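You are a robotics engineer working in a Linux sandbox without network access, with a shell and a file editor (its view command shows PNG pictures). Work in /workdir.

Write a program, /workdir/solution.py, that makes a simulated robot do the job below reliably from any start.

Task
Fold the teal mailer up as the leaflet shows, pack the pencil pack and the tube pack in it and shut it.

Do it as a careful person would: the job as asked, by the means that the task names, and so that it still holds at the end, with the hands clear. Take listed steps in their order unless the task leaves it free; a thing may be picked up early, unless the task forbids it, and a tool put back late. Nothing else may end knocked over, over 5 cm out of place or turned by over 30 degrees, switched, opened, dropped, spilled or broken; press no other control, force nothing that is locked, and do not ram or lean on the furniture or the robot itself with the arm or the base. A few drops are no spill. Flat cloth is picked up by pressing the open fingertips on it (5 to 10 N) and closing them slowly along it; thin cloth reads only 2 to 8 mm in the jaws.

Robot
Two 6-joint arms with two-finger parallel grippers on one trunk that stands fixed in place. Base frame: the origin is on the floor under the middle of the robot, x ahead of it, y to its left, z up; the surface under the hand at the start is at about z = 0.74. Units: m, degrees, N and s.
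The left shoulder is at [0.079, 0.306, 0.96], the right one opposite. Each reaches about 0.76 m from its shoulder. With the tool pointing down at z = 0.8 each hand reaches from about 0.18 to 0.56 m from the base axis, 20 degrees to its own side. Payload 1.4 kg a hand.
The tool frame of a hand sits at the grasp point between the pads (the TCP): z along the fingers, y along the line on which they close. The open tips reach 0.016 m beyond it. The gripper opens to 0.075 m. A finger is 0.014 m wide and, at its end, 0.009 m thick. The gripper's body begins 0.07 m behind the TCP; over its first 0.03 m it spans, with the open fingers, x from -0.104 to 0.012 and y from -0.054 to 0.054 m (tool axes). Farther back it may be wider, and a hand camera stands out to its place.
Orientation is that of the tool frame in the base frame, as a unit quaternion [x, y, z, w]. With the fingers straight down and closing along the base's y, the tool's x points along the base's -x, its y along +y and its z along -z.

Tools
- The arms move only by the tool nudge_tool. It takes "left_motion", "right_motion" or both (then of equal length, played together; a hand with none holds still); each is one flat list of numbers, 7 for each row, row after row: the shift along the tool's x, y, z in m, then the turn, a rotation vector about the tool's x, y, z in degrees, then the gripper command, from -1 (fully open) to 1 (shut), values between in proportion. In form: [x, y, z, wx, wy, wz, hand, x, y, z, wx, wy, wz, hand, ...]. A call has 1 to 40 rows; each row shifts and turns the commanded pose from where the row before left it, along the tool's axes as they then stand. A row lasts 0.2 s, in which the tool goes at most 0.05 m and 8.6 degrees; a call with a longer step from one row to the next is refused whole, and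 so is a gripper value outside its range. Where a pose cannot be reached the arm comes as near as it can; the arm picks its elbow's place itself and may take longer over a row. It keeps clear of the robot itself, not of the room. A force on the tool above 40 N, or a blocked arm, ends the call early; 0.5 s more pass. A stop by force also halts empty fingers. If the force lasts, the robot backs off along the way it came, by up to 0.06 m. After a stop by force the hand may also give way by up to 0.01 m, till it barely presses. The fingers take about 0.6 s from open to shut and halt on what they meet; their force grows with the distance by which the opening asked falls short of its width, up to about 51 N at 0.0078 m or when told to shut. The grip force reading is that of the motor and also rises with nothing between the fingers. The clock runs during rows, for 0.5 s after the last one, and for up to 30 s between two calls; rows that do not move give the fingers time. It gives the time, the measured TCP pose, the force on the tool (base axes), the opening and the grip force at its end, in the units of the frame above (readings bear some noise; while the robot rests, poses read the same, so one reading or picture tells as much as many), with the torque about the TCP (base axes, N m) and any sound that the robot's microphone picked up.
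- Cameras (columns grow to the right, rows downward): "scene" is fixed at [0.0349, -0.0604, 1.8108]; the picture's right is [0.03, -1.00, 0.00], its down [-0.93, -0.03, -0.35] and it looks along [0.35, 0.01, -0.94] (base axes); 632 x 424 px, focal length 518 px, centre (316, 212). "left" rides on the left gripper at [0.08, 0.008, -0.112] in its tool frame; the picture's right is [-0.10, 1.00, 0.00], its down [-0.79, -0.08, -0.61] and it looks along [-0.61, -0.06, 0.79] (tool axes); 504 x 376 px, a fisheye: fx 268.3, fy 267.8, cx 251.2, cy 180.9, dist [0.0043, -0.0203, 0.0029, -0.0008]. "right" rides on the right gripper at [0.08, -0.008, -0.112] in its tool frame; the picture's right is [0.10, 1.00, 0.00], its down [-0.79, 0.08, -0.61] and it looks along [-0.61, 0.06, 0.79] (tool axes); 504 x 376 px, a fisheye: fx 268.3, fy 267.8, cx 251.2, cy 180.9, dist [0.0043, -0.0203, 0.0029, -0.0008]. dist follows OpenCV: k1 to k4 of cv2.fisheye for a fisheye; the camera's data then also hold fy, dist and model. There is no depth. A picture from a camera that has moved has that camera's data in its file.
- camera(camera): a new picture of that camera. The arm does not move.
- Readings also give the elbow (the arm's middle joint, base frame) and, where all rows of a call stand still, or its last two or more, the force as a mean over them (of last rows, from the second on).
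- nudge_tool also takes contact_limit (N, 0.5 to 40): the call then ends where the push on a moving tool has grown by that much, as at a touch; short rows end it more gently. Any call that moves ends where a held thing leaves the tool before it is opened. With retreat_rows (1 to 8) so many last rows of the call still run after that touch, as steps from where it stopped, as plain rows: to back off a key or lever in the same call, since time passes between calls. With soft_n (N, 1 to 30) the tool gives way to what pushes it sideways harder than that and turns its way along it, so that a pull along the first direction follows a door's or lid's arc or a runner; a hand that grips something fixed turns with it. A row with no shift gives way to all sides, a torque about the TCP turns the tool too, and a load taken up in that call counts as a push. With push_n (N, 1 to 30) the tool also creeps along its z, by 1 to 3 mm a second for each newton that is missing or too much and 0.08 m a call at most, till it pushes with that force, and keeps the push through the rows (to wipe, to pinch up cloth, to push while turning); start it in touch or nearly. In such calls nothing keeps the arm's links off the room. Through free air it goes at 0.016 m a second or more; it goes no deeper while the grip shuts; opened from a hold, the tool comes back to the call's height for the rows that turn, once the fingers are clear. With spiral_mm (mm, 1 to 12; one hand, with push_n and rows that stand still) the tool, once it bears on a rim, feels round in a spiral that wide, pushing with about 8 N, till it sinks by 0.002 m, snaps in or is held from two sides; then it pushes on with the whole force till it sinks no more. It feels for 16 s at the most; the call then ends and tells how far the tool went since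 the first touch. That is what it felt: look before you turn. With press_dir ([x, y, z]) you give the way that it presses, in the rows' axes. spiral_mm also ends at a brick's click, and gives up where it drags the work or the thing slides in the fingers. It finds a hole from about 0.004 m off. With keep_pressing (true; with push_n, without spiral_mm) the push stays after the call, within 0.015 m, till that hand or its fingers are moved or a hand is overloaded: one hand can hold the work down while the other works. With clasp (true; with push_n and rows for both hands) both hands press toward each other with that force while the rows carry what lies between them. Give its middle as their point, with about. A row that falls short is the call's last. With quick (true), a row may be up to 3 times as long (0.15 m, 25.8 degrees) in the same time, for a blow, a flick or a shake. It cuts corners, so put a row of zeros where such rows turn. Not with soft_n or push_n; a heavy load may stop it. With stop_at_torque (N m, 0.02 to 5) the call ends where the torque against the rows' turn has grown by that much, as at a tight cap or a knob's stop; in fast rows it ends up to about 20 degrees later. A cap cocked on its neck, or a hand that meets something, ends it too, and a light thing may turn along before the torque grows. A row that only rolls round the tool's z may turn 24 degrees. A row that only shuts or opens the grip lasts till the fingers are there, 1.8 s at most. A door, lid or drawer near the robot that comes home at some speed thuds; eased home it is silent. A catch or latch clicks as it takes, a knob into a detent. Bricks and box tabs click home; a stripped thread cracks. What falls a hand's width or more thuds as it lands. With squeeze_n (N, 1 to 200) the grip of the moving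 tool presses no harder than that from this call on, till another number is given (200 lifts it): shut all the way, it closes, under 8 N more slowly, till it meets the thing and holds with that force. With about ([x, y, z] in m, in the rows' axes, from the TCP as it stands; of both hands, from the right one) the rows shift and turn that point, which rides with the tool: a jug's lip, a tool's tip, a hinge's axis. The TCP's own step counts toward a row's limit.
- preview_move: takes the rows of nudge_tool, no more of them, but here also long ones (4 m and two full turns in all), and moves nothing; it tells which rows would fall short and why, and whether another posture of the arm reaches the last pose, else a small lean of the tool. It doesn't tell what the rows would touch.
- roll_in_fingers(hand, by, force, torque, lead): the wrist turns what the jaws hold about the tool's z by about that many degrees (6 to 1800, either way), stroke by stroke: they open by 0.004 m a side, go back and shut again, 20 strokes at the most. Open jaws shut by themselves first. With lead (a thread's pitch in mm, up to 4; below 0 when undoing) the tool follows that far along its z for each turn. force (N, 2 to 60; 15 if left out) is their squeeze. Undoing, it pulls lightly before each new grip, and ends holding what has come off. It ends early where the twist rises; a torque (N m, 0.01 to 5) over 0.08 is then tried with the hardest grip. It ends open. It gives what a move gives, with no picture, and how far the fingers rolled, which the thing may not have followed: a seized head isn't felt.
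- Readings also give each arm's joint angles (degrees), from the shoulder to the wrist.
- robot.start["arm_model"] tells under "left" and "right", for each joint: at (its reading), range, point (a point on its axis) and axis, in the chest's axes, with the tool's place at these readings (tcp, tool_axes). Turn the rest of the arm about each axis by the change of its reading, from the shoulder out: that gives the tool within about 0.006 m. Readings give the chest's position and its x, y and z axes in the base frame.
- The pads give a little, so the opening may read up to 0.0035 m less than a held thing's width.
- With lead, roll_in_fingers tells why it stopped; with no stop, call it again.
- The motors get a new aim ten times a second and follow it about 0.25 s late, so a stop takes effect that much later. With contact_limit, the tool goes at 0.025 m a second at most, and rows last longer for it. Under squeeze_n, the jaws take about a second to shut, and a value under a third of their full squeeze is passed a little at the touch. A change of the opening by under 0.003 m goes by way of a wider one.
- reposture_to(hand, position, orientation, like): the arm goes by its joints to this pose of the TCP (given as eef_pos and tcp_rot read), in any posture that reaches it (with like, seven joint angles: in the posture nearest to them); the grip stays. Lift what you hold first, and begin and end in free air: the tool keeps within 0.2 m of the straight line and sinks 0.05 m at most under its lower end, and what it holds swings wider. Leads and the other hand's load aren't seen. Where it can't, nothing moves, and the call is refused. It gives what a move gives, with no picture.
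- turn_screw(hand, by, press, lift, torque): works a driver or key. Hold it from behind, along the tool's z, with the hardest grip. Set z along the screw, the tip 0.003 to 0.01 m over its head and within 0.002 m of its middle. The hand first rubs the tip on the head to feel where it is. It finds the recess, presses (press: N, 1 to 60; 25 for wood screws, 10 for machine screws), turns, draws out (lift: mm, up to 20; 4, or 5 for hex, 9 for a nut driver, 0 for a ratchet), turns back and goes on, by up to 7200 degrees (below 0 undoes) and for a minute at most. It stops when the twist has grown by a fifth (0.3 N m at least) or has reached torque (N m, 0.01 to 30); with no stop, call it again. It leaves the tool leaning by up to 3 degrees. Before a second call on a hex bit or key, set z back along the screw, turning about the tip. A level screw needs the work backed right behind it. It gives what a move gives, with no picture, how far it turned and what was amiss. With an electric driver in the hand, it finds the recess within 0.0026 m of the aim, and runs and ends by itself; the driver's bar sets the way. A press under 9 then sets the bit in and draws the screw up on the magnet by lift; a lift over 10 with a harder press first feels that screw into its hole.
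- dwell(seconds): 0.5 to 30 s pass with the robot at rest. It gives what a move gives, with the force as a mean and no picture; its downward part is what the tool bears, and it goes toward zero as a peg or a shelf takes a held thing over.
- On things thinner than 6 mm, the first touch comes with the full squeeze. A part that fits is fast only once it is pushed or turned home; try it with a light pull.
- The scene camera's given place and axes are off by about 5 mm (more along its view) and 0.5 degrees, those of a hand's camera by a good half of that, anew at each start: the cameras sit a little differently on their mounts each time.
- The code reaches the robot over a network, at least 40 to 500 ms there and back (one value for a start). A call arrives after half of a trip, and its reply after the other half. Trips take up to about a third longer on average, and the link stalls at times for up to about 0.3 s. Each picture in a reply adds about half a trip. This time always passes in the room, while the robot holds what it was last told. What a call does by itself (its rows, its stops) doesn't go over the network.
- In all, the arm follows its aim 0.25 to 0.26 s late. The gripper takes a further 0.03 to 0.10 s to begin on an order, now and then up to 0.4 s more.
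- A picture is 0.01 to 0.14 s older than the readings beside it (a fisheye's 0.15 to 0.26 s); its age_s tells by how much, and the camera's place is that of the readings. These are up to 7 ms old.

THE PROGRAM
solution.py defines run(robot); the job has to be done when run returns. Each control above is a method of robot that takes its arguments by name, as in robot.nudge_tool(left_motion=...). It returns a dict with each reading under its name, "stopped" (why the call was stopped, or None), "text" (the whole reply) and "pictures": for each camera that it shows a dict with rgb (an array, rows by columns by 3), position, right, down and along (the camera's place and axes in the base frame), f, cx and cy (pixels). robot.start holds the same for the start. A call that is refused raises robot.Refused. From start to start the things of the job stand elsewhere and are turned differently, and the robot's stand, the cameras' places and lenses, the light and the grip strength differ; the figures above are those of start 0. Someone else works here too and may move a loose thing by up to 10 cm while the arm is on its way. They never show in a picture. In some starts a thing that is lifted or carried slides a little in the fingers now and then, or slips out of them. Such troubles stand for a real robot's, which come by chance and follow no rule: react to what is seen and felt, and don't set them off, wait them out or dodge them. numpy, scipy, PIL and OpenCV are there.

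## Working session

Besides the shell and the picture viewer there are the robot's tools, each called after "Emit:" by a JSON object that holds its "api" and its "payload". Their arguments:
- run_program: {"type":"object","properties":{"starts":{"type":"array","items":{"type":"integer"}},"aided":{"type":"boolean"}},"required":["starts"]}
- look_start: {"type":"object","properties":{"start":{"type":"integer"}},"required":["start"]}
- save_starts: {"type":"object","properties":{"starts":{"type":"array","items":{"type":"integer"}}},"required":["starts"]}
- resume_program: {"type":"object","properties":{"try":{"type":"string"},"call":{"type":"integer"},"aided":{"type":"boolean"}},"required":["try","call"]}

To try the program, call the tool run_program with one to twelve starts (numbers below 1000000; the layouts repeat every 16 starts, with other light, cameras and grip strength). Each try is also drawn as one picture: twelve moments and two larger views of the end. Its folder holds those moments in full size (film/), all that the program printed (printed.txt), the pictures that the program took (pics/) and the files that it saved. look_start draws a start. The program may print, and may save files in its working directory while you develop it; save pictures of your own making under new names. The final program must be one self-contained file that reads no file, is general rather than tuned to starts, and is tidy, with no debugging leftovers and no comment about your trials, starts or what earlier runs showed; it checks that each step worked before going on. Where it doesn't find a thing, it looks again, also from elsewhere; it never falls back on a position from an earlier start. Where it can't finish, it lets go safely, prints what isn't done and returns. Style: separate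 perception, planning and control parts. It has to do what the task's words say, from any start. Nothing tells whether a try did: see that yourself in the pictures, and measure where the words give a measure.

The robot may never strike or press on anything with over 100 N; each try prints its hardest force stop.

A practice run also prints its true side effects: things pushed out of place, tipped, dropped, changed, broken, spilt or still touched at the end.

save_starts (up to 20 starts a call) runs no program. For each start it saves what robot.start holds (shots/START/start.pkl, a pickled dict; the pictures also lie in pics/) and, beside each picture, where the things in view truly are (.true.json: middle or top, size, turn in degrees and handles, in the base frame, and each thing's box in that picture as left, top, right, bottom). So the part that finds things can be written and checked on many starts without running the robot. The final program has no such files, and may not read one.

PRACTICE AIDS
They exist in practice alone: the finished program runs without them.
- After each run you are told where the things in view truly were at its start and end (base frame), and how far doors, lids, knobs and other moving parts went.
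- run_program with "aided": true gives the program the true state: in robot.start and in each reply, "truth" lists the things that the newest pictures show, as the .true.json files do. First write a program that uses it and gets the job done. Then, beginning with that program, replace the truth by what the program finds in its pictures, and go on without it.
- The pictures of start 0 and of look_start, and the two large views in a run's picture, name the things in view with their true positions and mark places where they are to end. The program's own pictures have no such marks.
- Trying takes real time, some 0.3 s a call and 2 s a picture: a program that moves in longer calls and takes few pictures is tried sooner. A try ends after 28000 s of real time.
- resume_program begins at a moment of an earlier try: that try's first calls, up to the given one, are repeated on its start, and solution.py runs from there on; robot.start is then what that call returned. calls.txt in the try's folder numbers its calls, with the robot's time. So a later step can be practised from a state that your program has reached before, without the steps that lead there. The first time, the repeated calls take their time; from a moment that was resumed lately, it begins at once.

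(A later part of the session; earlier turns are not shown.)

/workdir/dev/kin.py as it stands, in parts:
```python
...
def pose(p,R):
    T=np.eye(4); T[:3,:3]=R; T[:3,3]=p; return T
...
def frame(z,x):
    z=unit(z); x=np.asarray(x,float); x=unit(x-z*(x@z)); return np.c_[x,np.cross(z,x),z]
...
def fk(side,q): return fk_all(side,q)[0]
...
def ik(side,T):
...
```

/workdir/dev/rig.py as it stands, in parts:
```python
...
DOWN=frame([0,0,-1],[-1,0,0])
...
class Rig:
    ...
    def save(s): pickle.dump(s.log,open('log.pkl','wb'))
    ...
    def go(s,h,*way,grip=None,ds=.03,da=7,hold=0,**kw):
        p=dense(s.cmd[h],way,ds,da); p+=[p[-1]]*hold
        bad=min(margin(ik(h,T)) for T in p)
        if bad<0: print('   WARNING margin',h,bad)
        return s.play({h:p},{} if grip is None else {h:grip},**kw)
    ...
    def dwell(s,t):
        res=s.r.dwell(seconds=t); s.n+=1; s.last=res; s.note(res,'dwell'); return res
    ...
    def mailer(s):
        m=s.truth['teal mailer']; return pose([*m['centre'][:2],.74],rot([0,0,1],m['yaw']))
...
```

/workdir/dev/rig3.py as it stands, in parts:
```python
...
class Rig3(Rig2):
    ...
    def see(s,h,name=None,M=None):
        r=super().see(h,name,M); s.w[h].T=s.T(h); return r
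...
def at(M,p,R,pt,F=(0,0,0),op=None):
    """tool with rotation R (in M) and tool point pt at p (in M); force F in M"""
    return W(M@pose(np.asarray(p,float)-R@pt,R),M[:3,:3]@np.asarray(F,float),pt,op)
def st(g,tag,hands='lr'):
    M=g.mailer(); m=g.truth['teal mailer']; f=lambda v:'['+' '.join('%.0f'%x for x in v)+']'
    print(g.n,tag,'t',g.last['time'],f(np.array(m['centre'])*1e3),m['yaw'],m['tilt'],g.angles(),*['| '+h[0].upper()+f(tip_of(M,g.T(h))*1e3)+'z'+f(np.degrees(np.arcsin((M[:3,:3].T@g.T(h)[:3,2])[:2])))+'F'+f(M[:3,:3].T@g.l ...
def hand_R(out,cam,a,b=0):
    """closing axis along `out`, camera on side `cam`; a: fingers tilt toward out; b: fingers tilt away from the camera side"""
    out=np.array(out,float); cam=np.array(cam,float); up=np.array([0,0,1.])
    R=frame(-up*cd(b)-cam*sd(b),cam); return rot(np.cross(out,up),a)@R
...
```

Emit:
{"api": "run_program", "payload": {"starts": [6], "aided": true}}

```text
start 6: the program ran to its end; ended at 20 s after 14 calls; force stops 0; side effects: none; picture: runs/022_start6/film.png
truly, at the start (base frame, m): teal mailer middle [0.419, -0.023, 0.742], turned -88.0 degrees; pencil pack middle [0.596, 0.212, 0.748], turned -102.0 degrees; teal mailer inside top [0.423, -0.023, 0.743], turned -88.0 degrees; tube pack middle [0.58, -0.294, 0.748], turned -120.0 degrees; teal mailer left inner wall middle [0.414, 0.158, 0.742], turned to 0.0 degrees (shut 90.0, open 0.0); teal mailer right inner wall middle [0.424, -0.204, 0.742], turned to 0.0 degrees (shut 90.0, open 0.0); teal mailer left wall top middle [0.415, 0.127, 0.742], turned to 0.0 degrees (shut 90.0, open 0.0); teal mailer right wall top middle [0.423, -0.173, 0.742], turned to 0.0 degrees (shut 90.0, open 0.0)
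truly, at the end (base frame, m): teal mailer middle [0.405, -0.024, 0.742], turned -90.0 degrees; pencil pack middle [0.596, 0.212, 0.748], turned -102.0 degrees; teal mailer inside top [0.409, -0.023, 0.743], turned -90.0 degrees; tube pack middle [0.58, -0.294, 0.748], turned -120.0 degrees; teal mailer front wall middle [0.325, -0.024, 0.742], turned to 0.2 degrees (shut 90.0, open 0.0); teal mailer right front ear middle [0.327, -0.132, 0.742], turned to 0.1 degrees (shut 90.0, open 0.0); teal mailer right outer wall middle [0.406, -0.141, 0.742], turned to 0.1 degrees (shut 90.0, open 0.0); teal mailer right wall top middle [0.406, -0.173, 0.742], turned to 0.0 degrees (shut 90.0, open 0.0); teal mailer left front ear middle [0.325, 0.083, 0.742], turned to 0.0 degrees (shut 90.0, open 0.0); teal mailer right inner wall middle [0.407, -0.205, 0.742], turned to 0.0 degrees (shut 90.0, open 0.0); teal mailer back wall middle [0.486, -0.023, 0.742], turned to 0.0 degrees (shut 90.0, open 0.0); teal mailer right back ear middle [0.485, -0.13, 0.742], turned to 0.1 degrees (shut 90.0, open 0.0); teal mailer left outer wall middle [0.404, 0.094, 0.742], turned to 0.1 degrees (shut 90.0, open 0.0); teal mailer left wall top middle [0.404, 0.126, 0.742], turned to -0.0 degrees (shut 90.0, open 0.0); teal mailer left back ear middle [0.483, 0.084, 0.742], turned to 0.1 degrees (shut 90.0, open 0.0); teal mailer left inner wall middle [0.404, 0.158, 0.742], turned to -0.0 degrees (shut 90.0, open 0.0)
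truly, parts that move: teal mailer left inner wall turns from 90 (shut) to 0 (open) degrees: 0 at the start, 0 to 0 on the way, -0 at the end; teal mailer right inner wall turns from 90 (shut) to 0 (open) degrees: 0 at the start, 0 to 0 on the way, 0 at the end; teal mailer left wall top turns from 90 (shut) to 0 (open) degrees: 0 at the start, 0 to 0 on the way, -0 at the end; teal mailer right wall top turns from 90 (shut) to 0 (open) degrees: 0 at the start, 0 to 0 on the way, 0 at the end; teal mailer front wall turns from 90 (shut) to 0 (open) degrees: 0 at the start, 0 to 9.7 on the way, 0.2 at the end; teal mailer right front ear turns from 90 (shut) to 0 (open) degrees: -0 at the start, -0 to 0.1 on the way, 0.1 at the end; teal mailer right outer wall turns from 90 (shut) to 0 (open) degrees: -0 at the start, -0 to 0.1 on the way, 0.1 at the end; teal mailer left front ear turns from 90 (shut) to 0 (open) degrees: -0 at the start, -0 to -0 on the way, 0 at the end
      settle r [2.2 2.6 4. ] [-0.01 -0.51 -0.11 -0.19 -0.23  0.25] [ 0.29  0.49 -0.71  0.36  0.27 -0.15]
      settle r [-1.2 -1.2  0.6] [ 0.05 -0.23  0.13  0.31  0.15  0.14] [ 0.21 -1.03 -0.59 -0.13 -0.25  0.46]
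      settle r [ 1.3  2.3 -1.3] [ 0.01  0.58 -0.64  0.11 -0.28 -0.17] [ 0.06 -0.45 -0.16  0.55  0.12  0.29]
      settle r [2.8 3.1 1.6] [ 0.11  0.03 -0.28 -0.48  0.02  0.17] [ 0.13  0.83 -0.7   0.08 -0.38 -0.15]
7 touch [ 43. -38.   6.] t 9.6 [419 -23 742] -88.0 0  | R[37 -83 6]z[-21 3]F[1 -0 10] 75.2mm 0N
8 press [ 49. -42.   3.] t 11.2 [419 -23 742] -88.0 0  | R[41 -87 4]z[-23 3]F[1 3 19] 74.4mm 0N
10 squeeze [ 47. -53.   3.] t 13.2 [413 -23 742] -89.0 0  | R[42 -82 4]z[-24 2]F[2 -2 20] 55.6mm 10N
11 lift [ 48. -54.   3.] t 14.6 [413 -23 741] -89.0 0 front wall=9.7 | R[42 -82 11]z[-22 -7]F[1 -3 21] 55.1mm 9N
12 lift [ 46. -57.   5.] t 16.1 [412 -23 742] -89.0 0  | R[41 -75 16]z[-23 -18]F[0 1 15] 39.5mm 0N
13 lift [ 45. -60.   6.] t 17.4 [410 -23 742] -89.0 0  | R[40 -63 17]z[-22 -28]F[0 2 12] 15.8mm 0N
14 open t 20.1 [405 -24 742] -90.0 0  | R[40 -90 88]z[-22 -0]F[-0 2 -1] 74.8mm 0N
```

```bash
cd /workdir; cat > solution.py <<'EOF'
import sys; sys.path.insert(0,'/workdir/dev')
from rig import *
def run(robot):
    g=Rig(robot); h='right'
    try:
        T=pose([.36,-.15,.8],DOWN); g.go(h,T); q0=ik(h,T); print(np.degrees(q0))
        for j in (1,2,3,4):
            for k in (1,2,3,4,5,6,5,4,3,2,1,0,-1,-2,0):
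                q=q0.copy(); q[j]+=np.radians(.4*k); g.go(h,fk(h,q))
                print(j,k*.4 if k else 0,np.degrees(g.q(h)-q0).round(1),np.degrees(ik(h,g.T(h))-q0).round(1),g.last[h+'_force'])
        g.dwell(10); print(np.degrees(g.q(h)-q0).round(1))
    finally: g.save()
EOF
```

```text
(no output)
```

Emit:
{"api": "run_program", "payload": {"starts": [3], "aided": true}}

```text
start 3: the program ran to its end; ended at 69 s after 62 calls; force stops 0; side effects: none; picture: runs/023_start3/film.png
truly, at the start (base frame, m): teal mailer middle [0.352, -0.003, 0.741], turned -92.0 degrees; pencil pack middle [0.392, 0.351, 0.748], turned 69.0 degrees; teal mailer inside top [0.356, -0.003, 0.743], turned -92.0 degrees; tube pack middle [0.495, -0.21, 0.748], turned 126.0 degrees; teal mailer left inner wall middle [0.357, 0.178, 0.741], turned to -0.0 degrees (shut 90.0, open 0.0); teal mailer left wall top middle [0.357, 0.147, 0.741], turned to -0.0 degrees (shut 90.0, open 0.0); teal mailer left outer wall middle [0.356, 0.114, 0.741], turned to -0.0 degrees (shut 90.0, open 0.0); teal mailer left back ear middle [0.434, 0.102, 0.741], turned to 0.0 degrees (shut 90.0, open 0.0); teal mailer left front ear middle [0.276, 0.106, 0.741], turned to -0.0 degrees (shut 90.0, open 0.0); teal mailer left lid wing middle [0.515, 0.09, 0.741], turned to 0.0 degrees (shut 90.0, open 0.0); teal mailer back wall middle [0.433, -0.006, 0.741], turned to -0.0 degrees (shut 90.0, open 0.0); teal mailer front wall middle [0.272, -0.001, 0.741], turned to 0.0 degrees (shut 90.0, open 0.0); teal mailer lid middle [0.511, -0.008, 0.741], turned to -0.0 degrees (shut 90.0, open 0.0); teal mailer right inner wall middle [0.347, -0.184, 0.741], turned to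 -0.0 degrees (shut 90.0, open 0.0); teal mailer tuck flap middle [0.587, -0.01, 0.741], turned to -0.0 degrees (shut 90.0, open 0.0); teal mailer right back ear middle [0.428, -0.113, 0.741], turned to 0.0 degrees (shut 90.0, open 0.0)
truly, at the end (base frame, m): teal mailer middle [0.352, -0.003, 0.741], turned -92.0 degrees; pencil pack middle [0.392, 0.351, 0.748], turned 69.0 degrees; teal mailer inside top [0.356, -0.003, 0.743], turned -92.0 degrees; tube pack middle [0.495, -0.21, 0.748], turned 126.0 degrees; teal mailer right wall top middle [0.348, -0.153, 0.741], turned to -0.0 degrees (shut 90.0, open 0.0); teal mailer right outer wall middle [0.349, -0.121, 0.741], turned to -0.0 degrees (shut 90.0, open 0.0); teal mailer right inner wall middle [0.347, -0.184, 0.741], turned to -0.0 degrees (shut 90.0, open 0.0); teal mailer right back ear middle [0.428, -0.113, 0.741], turned to 0.0 degrees (shut 90.0, open 0.0); teal mailer right front ear middle [0.27, -0.108, 0.741], turned to -0.0 degrees (shut 90.0, open 0.0); teal mailer right lid wing middle [0.509, -0.106, 0.741], turned to 0.0 degrees (shut 90.0, open 0.0); teal mailer back wall middle [0.433, -0.006, 0.741], turned to -0.0 degrees (shut 90.0, open 0.0); teal mailer front wall middle [0.272, -0.001, 0.741], turned to 0.0 degrees (shut 90.0, open 0.0); teal mailer left inner wall middle [0.357, 0.178, 0.741], turned to -0.0 degrees (shut 90.0, open 0.0); teal mailer left wall top middle [0.357, 0.147, 0.741], turned to -0.0 degrees (shut 90.0, open 0.0); teal mailer lid middle [0.511, -0.008, 0.741], turned to -0.0 degrees (shut 90.0, open 0.0); teal mailer left outer wall middle [0.356, 0.114, 0.741], turned to -0.0 degrees (shut 90.0, open 0.0)
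truly, parts that move: teal mailer left inner wall turns from 90 (shut) to 0 (open) degrees: -0 at the start, -0 to -0 on the way, -0 at the end; teal mailer left wall top turns from 90 (shut) to 0 (open) degrees: -0 at the start, -0 to -0 on the way, -0 at the end; teal mailer left outer wall turns from 90 (shut) to 0 (open) degrees: -0 at the start, -0 to -0 on the way, -0 at the end; teal mailer left back ear turns from 90 (shut) to 0 (open) degrees: 0 at the start, 0 to 0 on the way, 0 at the end; teal mailer left front ear turns from 90 (shut) to 0 (open) degrees: -0 at the start, -0 to -0 on the way, -0 at the end; teal mailer left lid wing turns from 90 (shut) to 0 (open) degrees: 0 at the start, 0 to 0 on the way, 0 at the end; teal mailer back wall turns from 90 (shut) to 0 (open) degrees: -0 at the start, -0 to -0 on the way, -0 at the end; teal mailer front wall turns from 90 (shut) to 0 (open) degrees: 0 at the start, 0 to 0 on the way, 0 at the end
.7 -0.3 -0.2] [-0.1, 0.8, -0.2]
3 1.6 [-0.2  0.2  0.3  1.2 -0.3 -0.3] [-0.1  0.   0.3  1.2 -0.3 -0.2] [-0.5, -0.5, 1.8]
3 2.0 [-0.3  0.1  0.3  1.5 -0.3 -0.3] [-0.2  0.1  0.2  1.4 -0.3 -0.2] [-1.7, 0.2, -0.1]
3 2.4000000000000004 [-0.2  0.1  0.3  1.5 -0.3 -0.3] [-0.2  0.1  0.2  1.5 -0.4 -0.3] [1.3, 0.8, -0.9]
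3 2.0 [-0.2  0.1  0.3  1.6 -0.3 -0.3] [-0.2  0.1  0.2  1.7 -0.4 -0.3] [-0.1, -1.3, -0.4]
3 1.6 [-0.2  0.1  0.3  1.5 -0.4 -0.3] [-0.2  0.1  0.2  1.5 -0.4 -0.3] [-0.2, 0.3, -0.3]
3 1.2000000000000002 [-0.1  0.1  0.3  1.3 -0.3 -0.3] [-0.1 -0.   0.3  1.2 -0.3 -0.2] [0.4, -0.3, -0.3]
3 0.8 [-0.1  0.1  0.3  1.2 -0.3 -0.3] [-0.1  0.1  0.2  1.2 -0.3 -0.2] [0.6, -0.5, -0.2]
3 0.4 [-0.1  0.1  0.3  0.6 -0.2 -0.2] [-0.   0.   0.2  0.6 -0.3 -0.3] [1.2, -0.3, 0.1]
3 0 [-0.1  0.1  0.2  0.6 -0.3 -0.3] [-0.   0.1  0.2  0.6 -0.3 -0.3] [-0.6, 1.0, 0.0]
3 -0.4 [-0.1  0.1  0.3  0.2 -0.3 -0.2] [-0.1  0.   0.2  0.1 -0.3 -0.3] [-0.5, -0.3, -0.2]
3 -0.8 [-0.2  0.1  0.3 -0.6 -0.4 -0.3] [-0.1  0.   0.3 -0.7 -0.3 -0.2] [-0.5, 1.2, 0.1]
3 0 [-0.1  0.1  0.3 -0.2 -0.2 -0.2] [-0.1  0.   0.3 -0.3 -0.3 -0.2] [-0.9, -0.2, 1.1]
4 0.4 [-0.3  0.1  0.3 -0.4 -0.1 -0.3] [-0.3  0.   0.4 -0.4 -0.1 -0.3] [0.1, -0.1, 0.2]
4 0.8 [-0.2  0.1  0.3 -0.3  0.4 -0.3] [-0.1  0.   0.3 -0.4  0.4 -0.2] [0.6, 0.3, -0.4]
4 1.2000000000000002 [-0.2  0.1  0.3 -0.2  0.4 -0.3] [-0.2  0.1  0.2 -0.3  0.4 -0.3] [0.0, 0.3, -0.5]
4 1.6 [-0.2  0.1  0.3 -0.2  0.8 -0.3] [-0.1  0.   0.3 -0.3  0.9 -0.2] [-1.0, 0.0, 0.1]
4 2.0 [-0.2  0.1  0.3 -0.3  1.3 -0.3] [-0.2  0.1  0.2 -0.2  1.2 -0.3] [-0.7, -0.2, 0.1]
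4 2.4000000000000004 [-0.2  0.1  0.3 -0.3  1.8 -0.3] [-0.1  0.1  0.2 -0.2  1.9 -0.2] [-0.7, -0.6, -0.4]
4 2.0 [-0.2  0.1  0.3 -0.4  1.7 -0.3] [-0.1  0.   0.3 -0.5  1.7 -0.3] [0.6, 0.3, -0.3]
4 1.6 [-0.1  0.1  0.3 -0.3  1.7 -0.3] [-0.1  0.1  0.3 -0.4  1.6 -0.3] [-0.4, 0.3, -0.2]
4 1.2000000000000002 [-0.1  0.1  0.3 -0.3  1.6 -0.3] [-0.1  0.1  0.2 -0.4  1.5 -0.3] [0.4, 0.9, 0.3]
4 0.8 [-0.1  0.1  0.3 -0.4  1.2 -0.3] [-0.1  0.1  0.2 -0.4  1.2 -0.2] [0.7, 0.8, -1.7]
4 0.4 [-0.1  0.1  0.3 -0.4  1.2 -0.2] [ 0.   0.1  0.2 -0.4  1.3 -0.2] [0.7, 0.5, -0.3]
4 0 [ 0.   0.1  0.3 -0.3  0.7 -0.2] [-0.   0.   0.3 -0.4  0.7 -0.3] [0.5, 0.0, 0.2]
4 -0.4 [ 0.   0.1  0.3 -0.4  0.4 -0.2] [ 0.   0.   0.3 -0.4  0.4 -0.2] [-0.9, 0.1, -0.8]
4 -0.8 [-0.1  0.1  0.3 -0.3 -0.1 -0.3] [ 0.   0.   0.2 -0.3 -0.1 -0.2] [-0.5, -0.5, -1.7]
4 0 [-0.1  0.1  0.3 -0.3  0.  -0.3] [-0.1  0.1  0.2 -0.3  0.  -0.3] [-0.7, 0.3, -0.8]
[-0.1  0.1  0.3 -0.3  0.  -0.3]
```

```bash
cd /workdir; head -36 runs/023_start3/printed.txt | sed 's/1.2000000000000002/1.2/; s/2.4000000000000004/2.4/' | cut -c1-42
```

```text
[ 23.5594  33.436  104.0396  42.5243  90. 
1 0.4 [-0.4 -0.2  0.1  0.6 -0.6 -0.4] [-0.
1 0.8 [-0.3 -0.   0.1  0.4 -0.6 -0.4] [-0.
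1 1.2 [-0.3  0.5  0.1  0.3 -0.6 -0.4] [-0.
1 1.6 [-0.3  0.8  0.2  0.1 -0.6 -0.4] [-0.
1 2.0 [-0.2  1.   0.2  0.2 -0.3 -0.3] [-0.
1 2.4 [-0.2  1.2  0.2 -0.  -0.4 -0.3] [-0.
1 2.0 [-0.3  1.2  0.2  0.1 -0.4 -0.4] [-0.
1 1.6 [-0.3  1.2  0.2  0.1 -0.3 -0.3] [-0.
1 1.2 [-0.3  1.2  0.2 -0.  -0.4 -0.4] [-0.
1 0.8 [-0.2  1.1  0.2 -0.1 -0.3 -0.3] [-0.
1 0.4 [-0.2  1.1  0.2 -0.1 -0.4 -0.3] [-0.
1 0 [-0.1  0.8  0.2 -0.2 -0.3 -0.3] [-0.1 
1 -0.4 [-0.1  0.4  0.2 -0.2 -0.3 -0.3] [-0
1 -0.8 [-0.1  0.1  0.2 -0.2 -0.3 -0.3] [-0
1 0 [-0.3  0.1  0.3 -0.2 -0.4 -0.3] [-0.2 
2 0.4 [-0.2  0.2  0.4 -0.2 -0.3 -0.3] [-0.
2 0.8 [-0.1  0.1  1.  -0.2 -0.3 -0.3] [-0.
2 1.2 [-0.1  0.1  1.  -0.2 -0.3 -0.3] [-0.
2 1.6 [-0.1  0.1  1.4 -0.1 -0.4 -0.3] [-0.
2 2.0 [-0.2  0.1  2.  -0.2 -0.3 -0.3] [-0.
2 2.4 [-0.2  0.1  2.5 -0.2 -0.3 -0.3] [-0.
2 2.0 [-0.2  0.2  2.4 -0.  -0.3 -0.3] [-0.
2 1.6 [-0.2  0.2  2.2 -0.1 -0.3 -0.3] [-0.
2 1.2 [-0.2  0.2  1.7 -0.  -0.3 -0.3] [-0.
2 0.8 [-0.2  0.2  1.6 -0.1 -0.3 -0.3] [-0.
2 0.4 [-0.1  0.1  0.9 -0.2 -0.3 -0.3] [-0.
2 0 [-0.2  0.2  0.6 -0.2 -0.3 -0.3] [-0.1 
2 -0.4 [-0.1  0.1  0.2 -0.2 -0.3 -0.3] [-0
2 -0.8 [-0.1  0.1 -0.  -0.2 -0.3 -0.3] [-0
2 0 [-0.1  0.2  0.1 -0.1 -0.3 -0.2] [-0.1 
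3 0.4 [-0.1  0.1  0.1 -0.2 -0.3 -0.3] [-0.
3 0.8 [-0.2  0.1  0.1  0.3 -0.3 -0.3] [-0.
3 1.2 [-0.2  0.1  0.2  0.7 -0.3 -0.3] [-0.
3 1.6 [-0.2  0.2  0.3  1.2 -0.3 -0.3] [-0.
3 2.0 [-0.3  0.1  0.3  1.5 -0.3 -0.3] [-0.
```

```bash
cd /workdir
cat >> dev/rig3.py <<'EOF'
def pinch(g,h,M,p,out,cam,b,amax,length,d=.075,N=27,S=9,look=True,a0=-3.5):
    """p: hinge point; length: panel length"""
    out=np.array(out,float); p=np.array(p,float)+out*(length+.005-d-.008); sg=np.sign(hand_R(out,cam,0,b)[:,1]@out)
    pt=lambda dd: np.array([.007*np.sign(b),-sg*(dd/2+.008),TIP])
    def P(a,w,N=0,dd=d,op=None,q=None): return at(M,(p if q is None else q)+[0,0,w],hand_R(out,cam,a,b),pt(dd),[0,0,-N],dd if op is None else op)
    width=lambda: g.last[h+'_gripper_width']
    now=lambda: (inv(M)@g.T(h)@[*pt(width()),1])[:3]
    g.run({h:[P(a0,.08),P(a0,.016)]})
    if look: g.see(h); 
    g.run({h:[P(a0,.009)]},ds=.004); p-=(now()-p)*[1,1,0]*.7
    g.run({h:[P(a0,.003,1)]},ds=.002); st(g,'touch %s %s'%((now()*1e3).round(),p),h[0])
    g.run({h:[P(a0,0,N,q=now())]},dF=4); st(g,'press %s'%(now()*1e3).round(),h[0])
    g.run({h:P(a0,0,N,d-.005,length-.002,now())},squeeze_n=S,hold=4); st(g,'squeeze %s'%(now()*1e3).round(),h[0])
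    for a in np.linspace(a0,amax,4)[1:]:
        g.run({h:P(a,0,N,width(),length-.002,now())},da=3); st(g,'lift %s'%(now()*1e3).round(),h[0])
    q=now()
    g.run({h:[P(amax,0,0,width(),length-.002,q),P(amax,0.002,0,.075,q=q),P(amax-5,.025,0,.075,q=q),P(0,.08,0,.075,q=q)]},squeeze_n=200); st(g,'open',h[0])
EOF
python3 - <<'EOF'
s=open('/workdir/solution.py').read()
s=open('/workdir/runs/022_start6/solution.py').read()
s=s.replace("[.04,-.0425,0],[0,-1,0],[1,0,0],22,31,.067)","[.05,-.0515,0],[0,-1,0],[1,0,0],0,33,.058)")
open('/workdir/solution.py','w').write(s)
EOF
cat solution.py
```

```text
import sys; sys.path.insert(0,'/workdir/dev')
from rig3 import *
def run(robot):
    g=Rig3(robot); h='right'
    try:
        M=g.mailer()
        pinch(g,h,M,[.05,-.0515,0],[0,-1,0],[1,0,0],0,33,.058)
        if g.truth["front wall"]["now"]<5: return
        M=g.mailer()
        L=lambda w,N=0: at(M,[-.065,.03,w],frame([.7,.2,-1],[0,-1,0]),np.array([0,0,TIP]),[0,0,-N],0)
        R=hand_R([0,-1,0],[1,0,0],-17,20)
        def arc(a,r=.045,c=-.0515): return at(M,[.06,c-r*cd(a),.003+r*sd(a)],R,np.array([.007,0,TIP]),op=0)
        g.run({'left':[L(.1),L(.02),L(.003),L(.003,15)],h:[arc(45,.12),arc(5,.08)]}); st(g,'hold')
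        g.run({h:[arc(2,.07),arc(3,.05),arc(20)]},ds=.01); st(g,'under','r')
        lo=20
        for top,wait in ((90,0),(90,10),(90,0),(125,0),(150,0),(175,0),(175,10),(175,0)):
            g.run({h:[arc(a) for a in range(lo,top+1,5)]},ds=.015,hold=1); st(g,'to %d'%top,'r')
            if wait: g.dwell(wait); st(g,'held','r')
            lo=int(top*.5)//5*5-15
            g.run({h:[arc(a) for a in range(top,lo,-10)]+[arc(lo,.05),arc(lo,.075)]},ds=.02); st(g,'rel','r')
            lo-=10
            g.run({h:[arc(lo,.075),arc(lo)]},ds=.02)
        g.run({h:arc(40,.08)}); g.dwell(20); st(g,'later'); g.cam(h,'e')
    finally: g.save()
```

Emit:
{"api": "run_program", "payload": {"starts": [3], "aided": true}}

```text
start 3: the program ran to its end; ended at 140 s after 41 calls; force stops 0; side effects: none; picture: runs/024_start3/film.png
truly, at the start (base frame, m): teal mailer middle [0.352, -0.003, 0.741], turned -92.0 degrees; pencil pack middle [0.392, 0.351, 0.748], turned 69.0 degrees; teal mailer inside top [0.356, -0.003, 0.743], turned -92.0 degrees; tube pack middle [0.495, -0.21, 0.748], turned 126.0 degrees; teal mailer left inner wall middle [0.357, 0.178, 0.741], turned to -0.0 degrees (shut 90.0, open 0.0); teal mailer left wall top middle [0.357, 0.147, 0.741], turned to -0.0 degrees (shut 90.0, open 0.0); teal mailer left outer wall middle [0.356, 0.114, 0.741], turned to -0.0 degrees (shut 90.0, open 0.0); teal mailer left back ear middle [0.434, 0.102, 0.741], turned to 0.0 degrees (shut 90.0, open 0.0); teal mailer left front ear middle [0.276, 0.106, 0.741], turned to -0.0 degrees (shut 90.0, open 0.0); teal mailer left lid wing middle [0.515, 0.09, 0.741], turned to 0.0 degrees (shut 90.0, open 0.0); teal mailer back wall middle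 [0.433, -0.006, 0.741], turned to -0.0 degrees (shut 90.0, open 0.0); teal mailer front wall middle [0.272, -0.001, 0.741], turned to 0.0 degrees (shut 90.0, open 0.0); teal mailer lid middle [0.511, -0.008, 0.741], turned to -0.0 degrees (shut 90.0, open 0.0); teal mailer right inner wall middle [0.347, -0.184, 0.741], turned to -0.0 degrees (shut 90.0, open 0.0); teal mailer tuck flap middle [0.587, -0.01, 0.741], turned to -0.0 degrees (shut 90.0, open 0.0); teal mailer right back ear middle [0.428, -0.113, 0.741], turned to 0.0 degrees (shut 90.0, open 0.0)
truly, at the end (base frame, m): teal mailer middle [0.37, 0.001, 0.742], turned -90.0 degrees; pencil pack middle [0.392, 0.351, 0.748], turned 69.0 degrees; teal mailer inside top [0.374, 0.001, 0.743], turned -90.0 degrees; tube pack middle [0.495, -0.21, 0.748], turned 126.0 degrees; teal mailer left outer wall middle [0.37, 0.119, 0.742], turned to 0.1 degrees (shut 90.0, open 0.0); teal mailer right front ear middle [0.293, -0.107, 0.748], turned to 0.1 degrees (shut 90.0, open 0.0); teal mailer left back ear middle [0.449, 0.109, 0.742], turned to -0.0 degrees (shut 90.0, open 0.0); teal mailer front wall middle [0.291, 0.001, 0.749], turned to 14.6 degrees (shut 90.0, open 0.0); teal mailer left wall top middle [0.369, 0.151, 0.742], turned to -0.0 degrees (shut 90.0, open 0.0); teal mailer left front ear middle [0.291, 0.108, 0.748], turned to -0.0 degrees (shut 90.0, open 0.0); teal mailer back wall middle [0.451, 0.001, 0.742], turned to -0.0 degrees (shut 90.0, open 0.0); teal mailer left inner wall middle [0.369, 0.182, 0.742], turned to 0.0 degrees (shut 90.0, open 0.0); teal mailer right outer wall middle [0.371, -0.116, 0.742], turned to 0.4 degrees (shut 90.0, open 0.0); teal mailer left lid wing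 middle [0.529, 0.1, 0.742], turned to 0.1 degrees (shut 90.0, open 0.0); teal mailer right wall top middle [0.371, -0.149, 0.742], turned to -0.0 degrees (shut 90.0, open 0.0); teal mailer lid middle [0.53, 0.002, 0.742], turned to 0.0 degrees (shut 90.0, open 0.0)
truly, parts that move: teal mailer left inner wall turns from 90 (shut) to 0 (open) degrees: -0 at the start, -0 to -0 on the way, 0 at the end; teal mailer left wall top turns from 90 (shut) to 0 (open) degrees: -0 at the start, -0 to -0 on the way, -0 at the end; teal mailer left outer wall turns from 90 (shut) to 0 (open) degrees: -0 at the start, -0 to 0.2 on the way, 0.1 at the end; teal mailer left back ear turns from 90 (shut) to 0 (open) degrees: 0 at the start, 0 to 0 on the way, -0 at the end; teal mailer left front ear turns from 90 (shut) to 0 (open) degrees: -0 at the start, -0 to -0 on the way, -0 at the end; teal mailer left lid wing turns from 90 (shut) to 0 (open) degrees: 0 at the start, 0 to 0.1 on the way, 0.1 at the end; teal mailer back wall turns from 90 (shut) to 0 (open) degrees: -0 at the start, -0 to -0 on the way, -0 at the end; teal mailer front wall turns from 90 (shut) to 0 (open) degrees: 0 at the start, 0 to 48 on the way, 14.6 at the end
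meet the robot's body; short by 0.017 m and 1.0 degrees)")]
12 under t 23.0 [363 -3 742] -91.0 0 front wall=19.2 right outer wall=0.6 | R[54 -136 60]z[-20 15]F[0 1 1] 0.0mm 36N
   STOP None [('right', "row 1 (row 1: the arm would meet the robot's body; short by 0.017 m and 0.0 degrees)")]
13 to 90 t 24.0 [363 -3 742] -91.0 0 front wall=19.2 right outer wall=0.6 | R[54 -136 60]z[-20 15]F[-0 -1 1] 0.0mm 36N
14 rel t 27.4 [360 -4 742] -91.0 0 front wall=18.0 | R[58 -115 39]z[-20 16]F[-0 1 -0] 0.0mm 36N
   STOP None [('right', "row 1 (row 1: the arm would meet the robot's body; short by 0.015 m and 1.0 degrees)")]
16 to 90 t 32.6 [369 1 742] -90.0 0 front wall=14.7 | R[58 -60 47]z[-19 16]F[1 -1 0] 0.0mm 36N
17 held t 43.3 [369 1 742] -90.0 0 front wall=14.7 | R[58 -59 47]z[-19 17]F[0 -0 -0] 0.0mm 36N
18 rel t 45.9 [369 1 742] -90.0 0 front wall=14.7 | R[55 -125 41]z[-19 16]F[-1 2 -2] 0.0mm 36N
   STOP None [('right', "row 1 (row 1: the arm would meet the robot's body; short by 0.015 m and 1.0 degrees)")]
20 to 90 t 51.1 [370 1 742] -90.0 0 front wall=14.6 | R[62 -62 47]z[-19 17]F[1 -1 1] 0.0mm 35N
21 rel t 53.7 [370 1 742] -90.0 0 front wall=14.6 | R[59 -126 42]z[-19 16]F[-1 1 0] 0.0mm 35N
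   STOP None [('right', "row 1 (row 1: the arm would meet the robot's body; short by 0.016 m and 1.0 degrees)")]
23 to 125 t 60.4 [370 1 742] -90.0 0 front wall=14.6 | R[60 -35 39]z[-19 17]F[1 -2 -0] 0.0mm 35N
24 rel t 63.4 [370 1 742] -90.0 0 front wall=14.6 | R[57 -117 56]z[-19 16]F[-1 1 -0] 0.0mm 36N
26 to 150 t 70.5 [370 1 742] -90.0 0 front wall=14.6 | R[59 -22 25]z[-19 16]F[1 -1 1] 0.0mm 36N
27 rel t 73.6 [370 1 742] -90.0 0 front wall=14.6 | R[57 -99 70]z[-19 17]F[0 0 -3] 0.0mm 36N
29 to 175 t 81.1 [370 1 742] -90.0 0 front wall=14.6 | R[58 -14 7]z[-19 17]F[1 -0 1] 0.0mm 36N
30 rel t 84.7 [370 1 742] -90.0 0 front wall=14.6 | R[56 -86 76]z[-19 17]F[0 1 -1] 0.0mm 36N
32 to 175 t 91.7 [370 1 742] -90.0 0 front wall=14.6 | R[59 -14 8]z[-19 17]F[-0 -0 1] 0.0mm 36N
33 held t 102.4 [370 1 742] -90.0 0 front wall=14.6 | R[59 -14 7]z[-19 17]F[0 -1 -0] 0.0mm 36N
34 rel t 106.1 [370 1 742] -90.0 0 front wall=14.6 | R[55 -86 75]z[-19 17]F[0 0 -1] 0.0mm 36N
36 to 175 t 113.2 [370 1 742] -90.0 0 front wall=14.6 | R[58 -14 8]z[-19 17]F[1 -1 0] 0.0mm 36N
37 rel t 116.7 [370 1 742] -90.0 0 front wall=14.6 | R[56 -88 74]z[-19 17]F[-1 0 -1] 0.0mm 35N
40 later t 139.9 [370 1 742] -90.0 0 front wall=14.6 | L[-63 19 65]z[34 8]F[0 1 0] 0.0mm 39N | R[57 -124 55]z[-19 16]F[-1 1 0] 0.0mm 36N
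```

```bash
cd /workdir; head -14 runs/024_start3/printed.txt | cut -c1-220
```

```text
4 touch [ 49. -31.   4.] [ 0.0473 -0.0305  0.    ] t 7.3 [352 -3 741] -92.0 0  | R[49 -77 1]z[0 3]F[2 -1 3] 75.3mm 0N
5 press [ 52. -35.   1.] t 9.5 [352 -3 741] -92.0 0  | R[52 -80 -1]z[0 3]F[-2 -0 23] 75.3mm 0N
6 squeeze [ 52. -35.   0.] t 11.2 [352 -3 741] -92.0 0  | R[52 -77 -2]z[0 4]F[-2 -1 26] 69.1mm 6N
7 lift [ 52. -34.   0.] t 13.5 [352 -3 741] -92.0 0 front wall=14.3 | R[52 -76 6]z[1 -8]F[-1 -2 27] 68.7mm 9N
8 lift [ 51. -33.   2.] t 15.7 [352 -3 741] -92.0 0 front wall=30.7 | R[51 -72 16]z[1 -20]F[-3 -1 25] 67.2mm 6N
9 lift [ 50. -33.   4.] t 17.4 [352 -3 741] -92.0 0 front wall=47.9 | R[50 -66 25]z[0 -33]F[-2 2 23] 63.7mm 8N
10 open t 20.2 [363 -3 742] -91.0 0 front wall=19.2 right outer wall=0.6 | R[47 -91 84]z[-0 -0]F[-1 1 -0] 74.7mm 0N
   STOP None [('right', "row 6 (row 6: the arm would meet the robot's body; short by 0.025 m and 0.0 degrees)")]
11 hold t 22.1 [363 -3 742] -91.0 0 front wall=19.2 right outer wall=0.6 | L[-66 27 70]z[34 9]F[0 0 1] 0.0mm 39N | R[54 -136 61]z[-20 15]F[0 0 -0] 0.0mm 36N
   STOP None [('right', "row 1 (row 1: the arm would meet the robot's body; short by 0.017 m and 1.0 degrees)")]
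12 under t 23.0 [363 -3 742] -91.0 0 front wall=19.2 right outer wall=0.6 | R[54 -136 60]z[-20 15]F[0 1 1] 0.0mm 36N
   STOP None [('right', "row 1 (row 1: the arm would meet the robot's body; short by 0.017 m and 0.0 degrees)")]
13 to 90 t 24.0 [363 -3 742] -91.0 0 front wall=19.2 right outer wall=0.6 | R[54 -136 60]z[-20 15]F[-0 -1 1] 0.0mm 36N
14 rel t 27.4 [360 -4 742] -91.0 0 front wall=18.0 | R[58 -115 39]z[-20 16]F[-0 1 -0] 0.0mm 36N
```

```bash
cd /workdir
cat > solution.py <<'EOF'
import sys; sys.path.insert(0,'/workdir/dev')
from rig3 import *
def run(robot):
    g=Rig3(robot); h='right'
    try:
        M=g.mailer()
        pinch(g,h,M,[.05,-.0515,0],[0,-1,0],[1,0,0],0,33,.058)
        if g.truth["front wall"]["now"]<5: return
        M=g.mailer()
        L=lambda w,N=0,v=0,f=0: at(M,[-.0,.03+v,w],frame([.5,.3,-1],[0,-1,0]),np.array([0,0,TIP]),[0,f,-N],0)
        g.run({h:at(M,[.2,-.03,.1],hand_R([0,-1,0],[1,0,0],0,10),np.zeros(3),op=0)})
        g.run({'left':[L(.1),L(.02)]}); g.run({'left':[L(.003),L(.003,10)]},ds=.006); st(g,'press','l')
        for v in (.02,.04,.06): g.run({'left':L(.003,10,v,3)},ds=.005); st(g,'drag','l')
        g.run({'left':[L(.003,0,.06),L(.05,0,.06)]}); M=g.mailer()
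        L=lambda w,N=0: at(M,[-.065,.03,w],frame([.7,.2,-1],[0,-1,0]),np.array([0,0,TIP]),[0,0,-N],0)
        R=hand_R([0,-1,0],[1,0,0],-15,15)
        def arc(a,r=.045,c=-.0515): return at(M,[.06,c-r*cd(a),.003+r*sd(a)],R,np.array([.007,0,TIP]),op=0)
        g.run({'left':[L(.05),L(.02),L(.003),L(.003,15)],h:[arc(45,.1),arc(5,.075)]}); st(g,'hold')
        g.run({h:[arc(2,.07),arc(3,.05),arc(20)]},ds=.01); st(g,'under','r')
        if g.truth["front wall"]["now"]<22: return
        lo=20
        for top,wait in ((90,0),(90,10),(90,0),(125,0),(150,0),(175,0),(175,10),(175,0)):
            g.run({h:[arc(a) for a in range(lo,top+1,5)]},ds=.015,hold=1); st(g,'to %d'%top,'r')
            if wait: g.dwell(wait); st(g,'held','r')
            lo=int(top*.5)//5*5-15
            g.run({h:[arc(a) for a in range(top,lo,-10)]+[arc(lo,.05),arc(lo,.075)]},ds=.02); st(g,'rel','r')
            lo-=10
            g.run({h:[arc(lo,.075),arc(lo)]},ds=.02)
        g.run({h:arc(40,.08)}); g.dwell(20); st(g,'later'); g.cam(h,'e')
    finally: g.save()
EOF
```

```text
(no output)
```

Emit:
{"api": "run_program", "payload": {"starts": [3], "aided": true}}

```text
start 3: the program ran to its end; ended at 156 s after 48 calls; force stops 0; side effects: mailer is still touched; picture: runs/025_start3/film.png
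truly, at the start (base frame, m): teal mailer middle [0.352, -0.003, 0.741], turned -92.0 degrees; pencil pack middle [0.392, 0.351, 0.748], turned 69.0 degrees; teal mailer inside top [0.356, -0.003, 0.743], turned -92.0 degrees; tube pack middle [0.495, -0.21, 0.748], turned 126.0 degrees; teal mailer left inner wall middle [0.357, 0.178, 0.741], turned to -0.0 degrees (shut 90.0, open 0.0); teal mailer left wall top middle [0.357, 0.147, 0.741], turned to -0.0 degrees (shut 90.0, open 0.0); teal mailer left outer wall middle [0.356, 0.114, 0.741], turned to -0.0 degrees (shut 90.0, open 0.0); teal mailer left back ear middle [0.434, 0.102, 0.741], turned to 0.0 degrees (shut 90.0, open 0.0); teal mailer left front ear middle [0.276, 0.106, 0.741], turned to -0.0 degrees (shut 90.0, open 0.0); teal mailer left lid wing middle [0.515, 0.09, 0.741], turned to 0.0 degrees (shut 90.0, open 0.0); teal mailer back wall middle [0.433, -0.006, 0.741], turned to -0.0 degrees (shut 90.0, open 0.0); teal mailer front wall middle [0.272, -0.001, 0.741], turned to 0.0 degrees (shut 90.0, open 0.0); teal mailer lid middle [0.511, -0.008, 0.741], turned to -0.0 degrees (shut 90.0, open 0.0); teal mailer right inner wall middle [0.347, -0.184, 0.741], turned to -0.0 degrees (shut 90.0, open 0.0); teal mailer tuck flap middle [0.587, -0.01, 0.741], turned to -0.0 degrees (shut 90.0, open 0.0); teal mailer right back ear middle [0.428, -0.113, 0.741], turned to 0.0 degrees (shut 90.0, open 0.0)
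truly, at the end (base frame, m): teal mailer middle [0.409, -0.019, 0.741], turned -85.0 degrees; pencil pack middle [0.392, 0.351, 0.748], turned 69.0 degrees; teal mailer inside top [0.413, -0.019, 0.743], turned -85.0 degrees; tube pack middle [0.506, -0.211, 0.748], turned 118.0 degrees; teal mailer left outer wall middle [0.398, 0.098, 0.742], turned to 0.6 degrees (shut 90.0, open 0.0); teal mailer left back ear middle [0.478, 0.095, 0.742], turned to 1.0 degrees (shut 90.0, open 0.0); teal mailer left wall top middle [0.395, 0.13, 0.742], turned to -0.0 degrees (shut 90.0, open 0.0); teal mailer front wall middle [0.331, -0.026, 0.751], turned to 19.6 degrees (shut 90.0, open 0.0); teal mailer back wall middle [0.489, -0.012, 0.742], turned to 0.1 degrees (shut 90.0, open 0.0); teal mailer left inner wall middle [0.392, 0.162, 0.742], turned to -0.0 degrees (shut 90.0, open 0.0); teal mailer left front ear middle [0.322, 0.081, 0.751], turned to 0.2 degrees (shut 90.0, open 0.0); teal mailer right front ear middle [0.342, -0.133, 0.751], turned to 0.0 degrees (shut 90.0, open 0.0); teal mailer left lid wing middle [0.559, 0.093, 0.742], turned to 1.2 degrees (shut 90.0, open 0.0); teal mailer lid middle [0.568, -0.004, 0.742], turned to -0.0 degrees (shut 90.0, open 0.0); teal mailer right outer wall middle [0.42, -0.136, 0.742], turned to 0.3 degrees (shut 90.0, open 0.0); teal mailer right back ear middle [0.498, -0.119, 0.742], turned to 0.0 degrees (shut 90.0, open 0.0)
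truly, parts that move: teal mailer left inner wall turns from 90 (shut) to 0 (open) degrees: -0 at the start, -0 to -0 on the way, -0 at the end; teal mailer left wall top turns from 90 (shut) to 0 (open) degrees: -0 at the start, -0 to -0 on the way, -0 at the end; teal mailer left outer wall turns from 90 (shut) to 0 (open) degrees: -0 at the start, -0 to 3.4 on the way, 0.6 at the end; teal mailer left back ear turns from 90 (shut) to 0 (open) degrees: 0 at the start, 0 to 2.8 on the way, 1 at the end; teal mailer left front ear turns from 90 (shut) to 0 (open) degrees: -0 at the start, -0 to 0.2 on the way, 0.2 at the end; teal mailer left lid wing turns from 90 (shut) to 0 (open) degrees: 0 at the start, 0 to 1.8 on the way, 1.2 at the end; teal mailer back wall turns from 90 (shut) to 0 (open) degrees: -0 at the start, -0 to 0.3 on the way, 0.1 at the end; teal mailer front wall turns from 90 (shut) to 0 (open) degrees: 0 at the start, 0 to 47.4 on the way, 19.6 at the end
N
24 held t 59.4 [409 -19 741] -85.0 0 left outer wall=0.7 left back ear=1.1 left lid wing=1.3 front wall=19.6 | R[37 -73 50]z[-12 17]F[1 -1 -1] 0.0mm 36N
25 rel t 61.9 [409 -19 741] -85.0 0 left outer wall=0.7 left back ear=1.1 left lid wing=1.3 front wall=19.6 | R[27 -137 44]z[-13 17]F[-0 1 -1] 0.0mm 36N
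27 to 90 t 67.2 [409 -19 741] -85.0 0 left outer wall=0.7 left back ear=1.1 left lid wing=1.3 front wall=19.6 | R[37 -73 49]z[-12 17]F[0 -1 0] 0.0mm 35N
28 rel t 69.8 [409 -19 741] -85.0 0 left outer wall=0.7 left back ear=1.1 left lid wing=1.3 front wall=19.6 | R[26 -137 44]z[-13 17]F[-2 2 -1] 0.0mm 35N
30 to 125 t 76.5 [409 -19 741] -85.0 0 left outer wall=0.7 left back ear=1.1 left lid wing=1.3 front wall=19.6 | R[41 -48 41]z[-12 17]F[1 -1 0] 0.0mm 36N
31 rel t 79.4 [409 -19 741] -85.0 0 left outer wall=0.7 left back ear=1.1 left lid wing=1.3 front wall=19.6 | R[29 -126 59]z[-13 17]F[-0 1 -0] 0.0mm 35N
33 to 150 t 86.5 [409 -19 741] -85.0 0 left outer wall=0.7 left back ear=1.1 left lid wing=1.3 front wall=19.6 | R[43 -34 26]z[-12 17]F[1 -1 1] 0.0mm 35N
34 rel t 89.7 [409 -19 741] -85.0 0 left outer wall=0.7 left back ear=1.1 left lid wing=1.3 front wall=19.6 | R[31 -111 69]z[-13 16]F[-0 1 -1] 0.0mm 35N
36 to 175 t 97.2 [409 -19 741] -85.0 0 left outer wall=0.7 left back ear=1.1 left lid wing=1.3 front wall=19.6 | R[43 -26 10]z[-13 17]F[1 -1 2] 0.0mm 35N
37 rel t 100.7 [409 -19 741] -85.0 0 left outer wall=0.7 left back ear=1.1 left lid wing=1.3 front wall=19.6 | R[31 -97 77]z[-13 17]F[1 2 -1] 0.0mm 36N
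39 to 175 t 107.8 [409 -19 741] -85.0 0 left outer wall=0.6 left back ear=1.1 left lid wing=1.3 front wall=19.6 | R[42 -26 10]z[-13 17]F[-0 -0 0] 0.0mm 36N
40 held t 118.5 [409 -19 741] -85.0 0 left outer wall=0.6 left back ear=1.0 left lid wing=1.2 front wall=19.6 | R[42 -26 10]z[-13 17]F[-0 -1 1] 0.0mm 36N
41 rel t 122.1 [409 -19 741] -85.0 0 left outer wall=0.6 left back ear=1.0 left lid wing=1.2 front wall=19.6 | R[31 -97 77]z[-13 17]F[1 1 -1] 0.0mm 36N
43 to 175 t 129.1 [409 -19 741] -85.0 0 left outer wall=0.6 left back ear=1.0 left lid wing=1.2 front wall=19.6 | R[42 -24 11]z[-13 17]F[1 -1 1] 0.0mm 36N
44 rel t 132.7 [409 -19 741] -85.0 0 left outer wall=0.6 left back ear=1.0 left lid wing=1.2 front wall=19.6 | R[30 -96 78]z[-13 17]F[1 0 -1] 0.0mm 35N
47 later t 155.8 [409 -19 741] -85.0 0 left outer wall=0.6 left back ear=1.0 left lid wing=1.2 front wall=19.6 | L[-65 26 5]z[39 3]F[-1 1 16] 0.0mm 39N | R[25 -133 58]z[-13 17]F[-0 1 -1] 0.0mm 35N
```

```bash
cd /workdir; sed -n 7,18p runs/025_start3/printed.txt | cut -c1-220
```

```text
10 open t 20.0 [361 -4 742] -91.0 0 front wall=19.0 | R[47 -89 84]z[-0 0]F[-1 2 -0] 74.9mm 0N
13 press t 26.4 [362 -6 741] -91.0 0 front wall=19.0 | L[-2 26 9]z[26 15]F[-4 -0 16] 0.0mm 39N
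14 drag t 27.9 [362 -6 741] -91.0 0 front wall=19.0 | L[-6 30 7]z[27 10]F[-5 -8 20] 0.0mm 40N
15 drag t 29.4 [367 -6 741] -91.0 0 front wall=18.9 | L[-6 31 6]z[27 7]F[-3 -6 16] 0.0mm 40N
16 drag t 30.9 [388 -9 741] -93.0 0 left outer wall=0.9 front wall=18.9 | L[-8 33 6]z[26 9]F[-3 -6 16] 0.0mm 40N
18 hold t 35.0 [395 -11 741] -94.0 0 front wall=18.9 | L[-65 28 5]z[36 9]F[-1 0 15] 0.0mm 39N | R[57 -129 9]z[-15 14]F[1 0 1] 0.0mm 36N
19 under t 36.9 [396 -12 742] -93.0 0 front wall=29.7 | R[55 -106 17]z[-14 13]F[0 -2 -2] 0.0mm 36N
20 to 90 t 40.9 [409 -18 746] -85.0 3 left outer wall=3.4 left back ear=2.8 left lid wing=1.8 front wall=39.9 | R[53 -100 36]z[-10 11]F[2 -4 -1] 0.0mm 36N
21 rel t 43.4 [409 -19 741] -85.0 0 left outer wall=0.7 left back ear=1.1 left lid wing=1.3 front wall=19.7 | R[27 -137 43]z[-13 17]F[0 1 -1] 0.0mm 36N
23 to 90 t 48.7 [409 -19 741] -85.0 0 left outer wall=0.7 left back ear=1.1 left lid wing=1.3 front wall=19.7 | R[37 -73 49]z[-12 17]F[1 -1 -0] 0.0mm 36N
24 held t 59.4 [409 -19 741] -85.0 0 left outer wall=0.7 left back ear=1.1 left lid wing=1.3 front wall=19.6 | R[37 -73 50]z[-12 17]F[1 -1 -1] 0.0mm 36N
25 rel t 61.9 [409 -19 741] -85.0 0 left outer wall=0.7 left back ear=1.1 left lid wing=1.3 front wall=19.6 | R[27 -137 44]z[-13 17]F[-0 1 -1] 0.0mm 36N
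```

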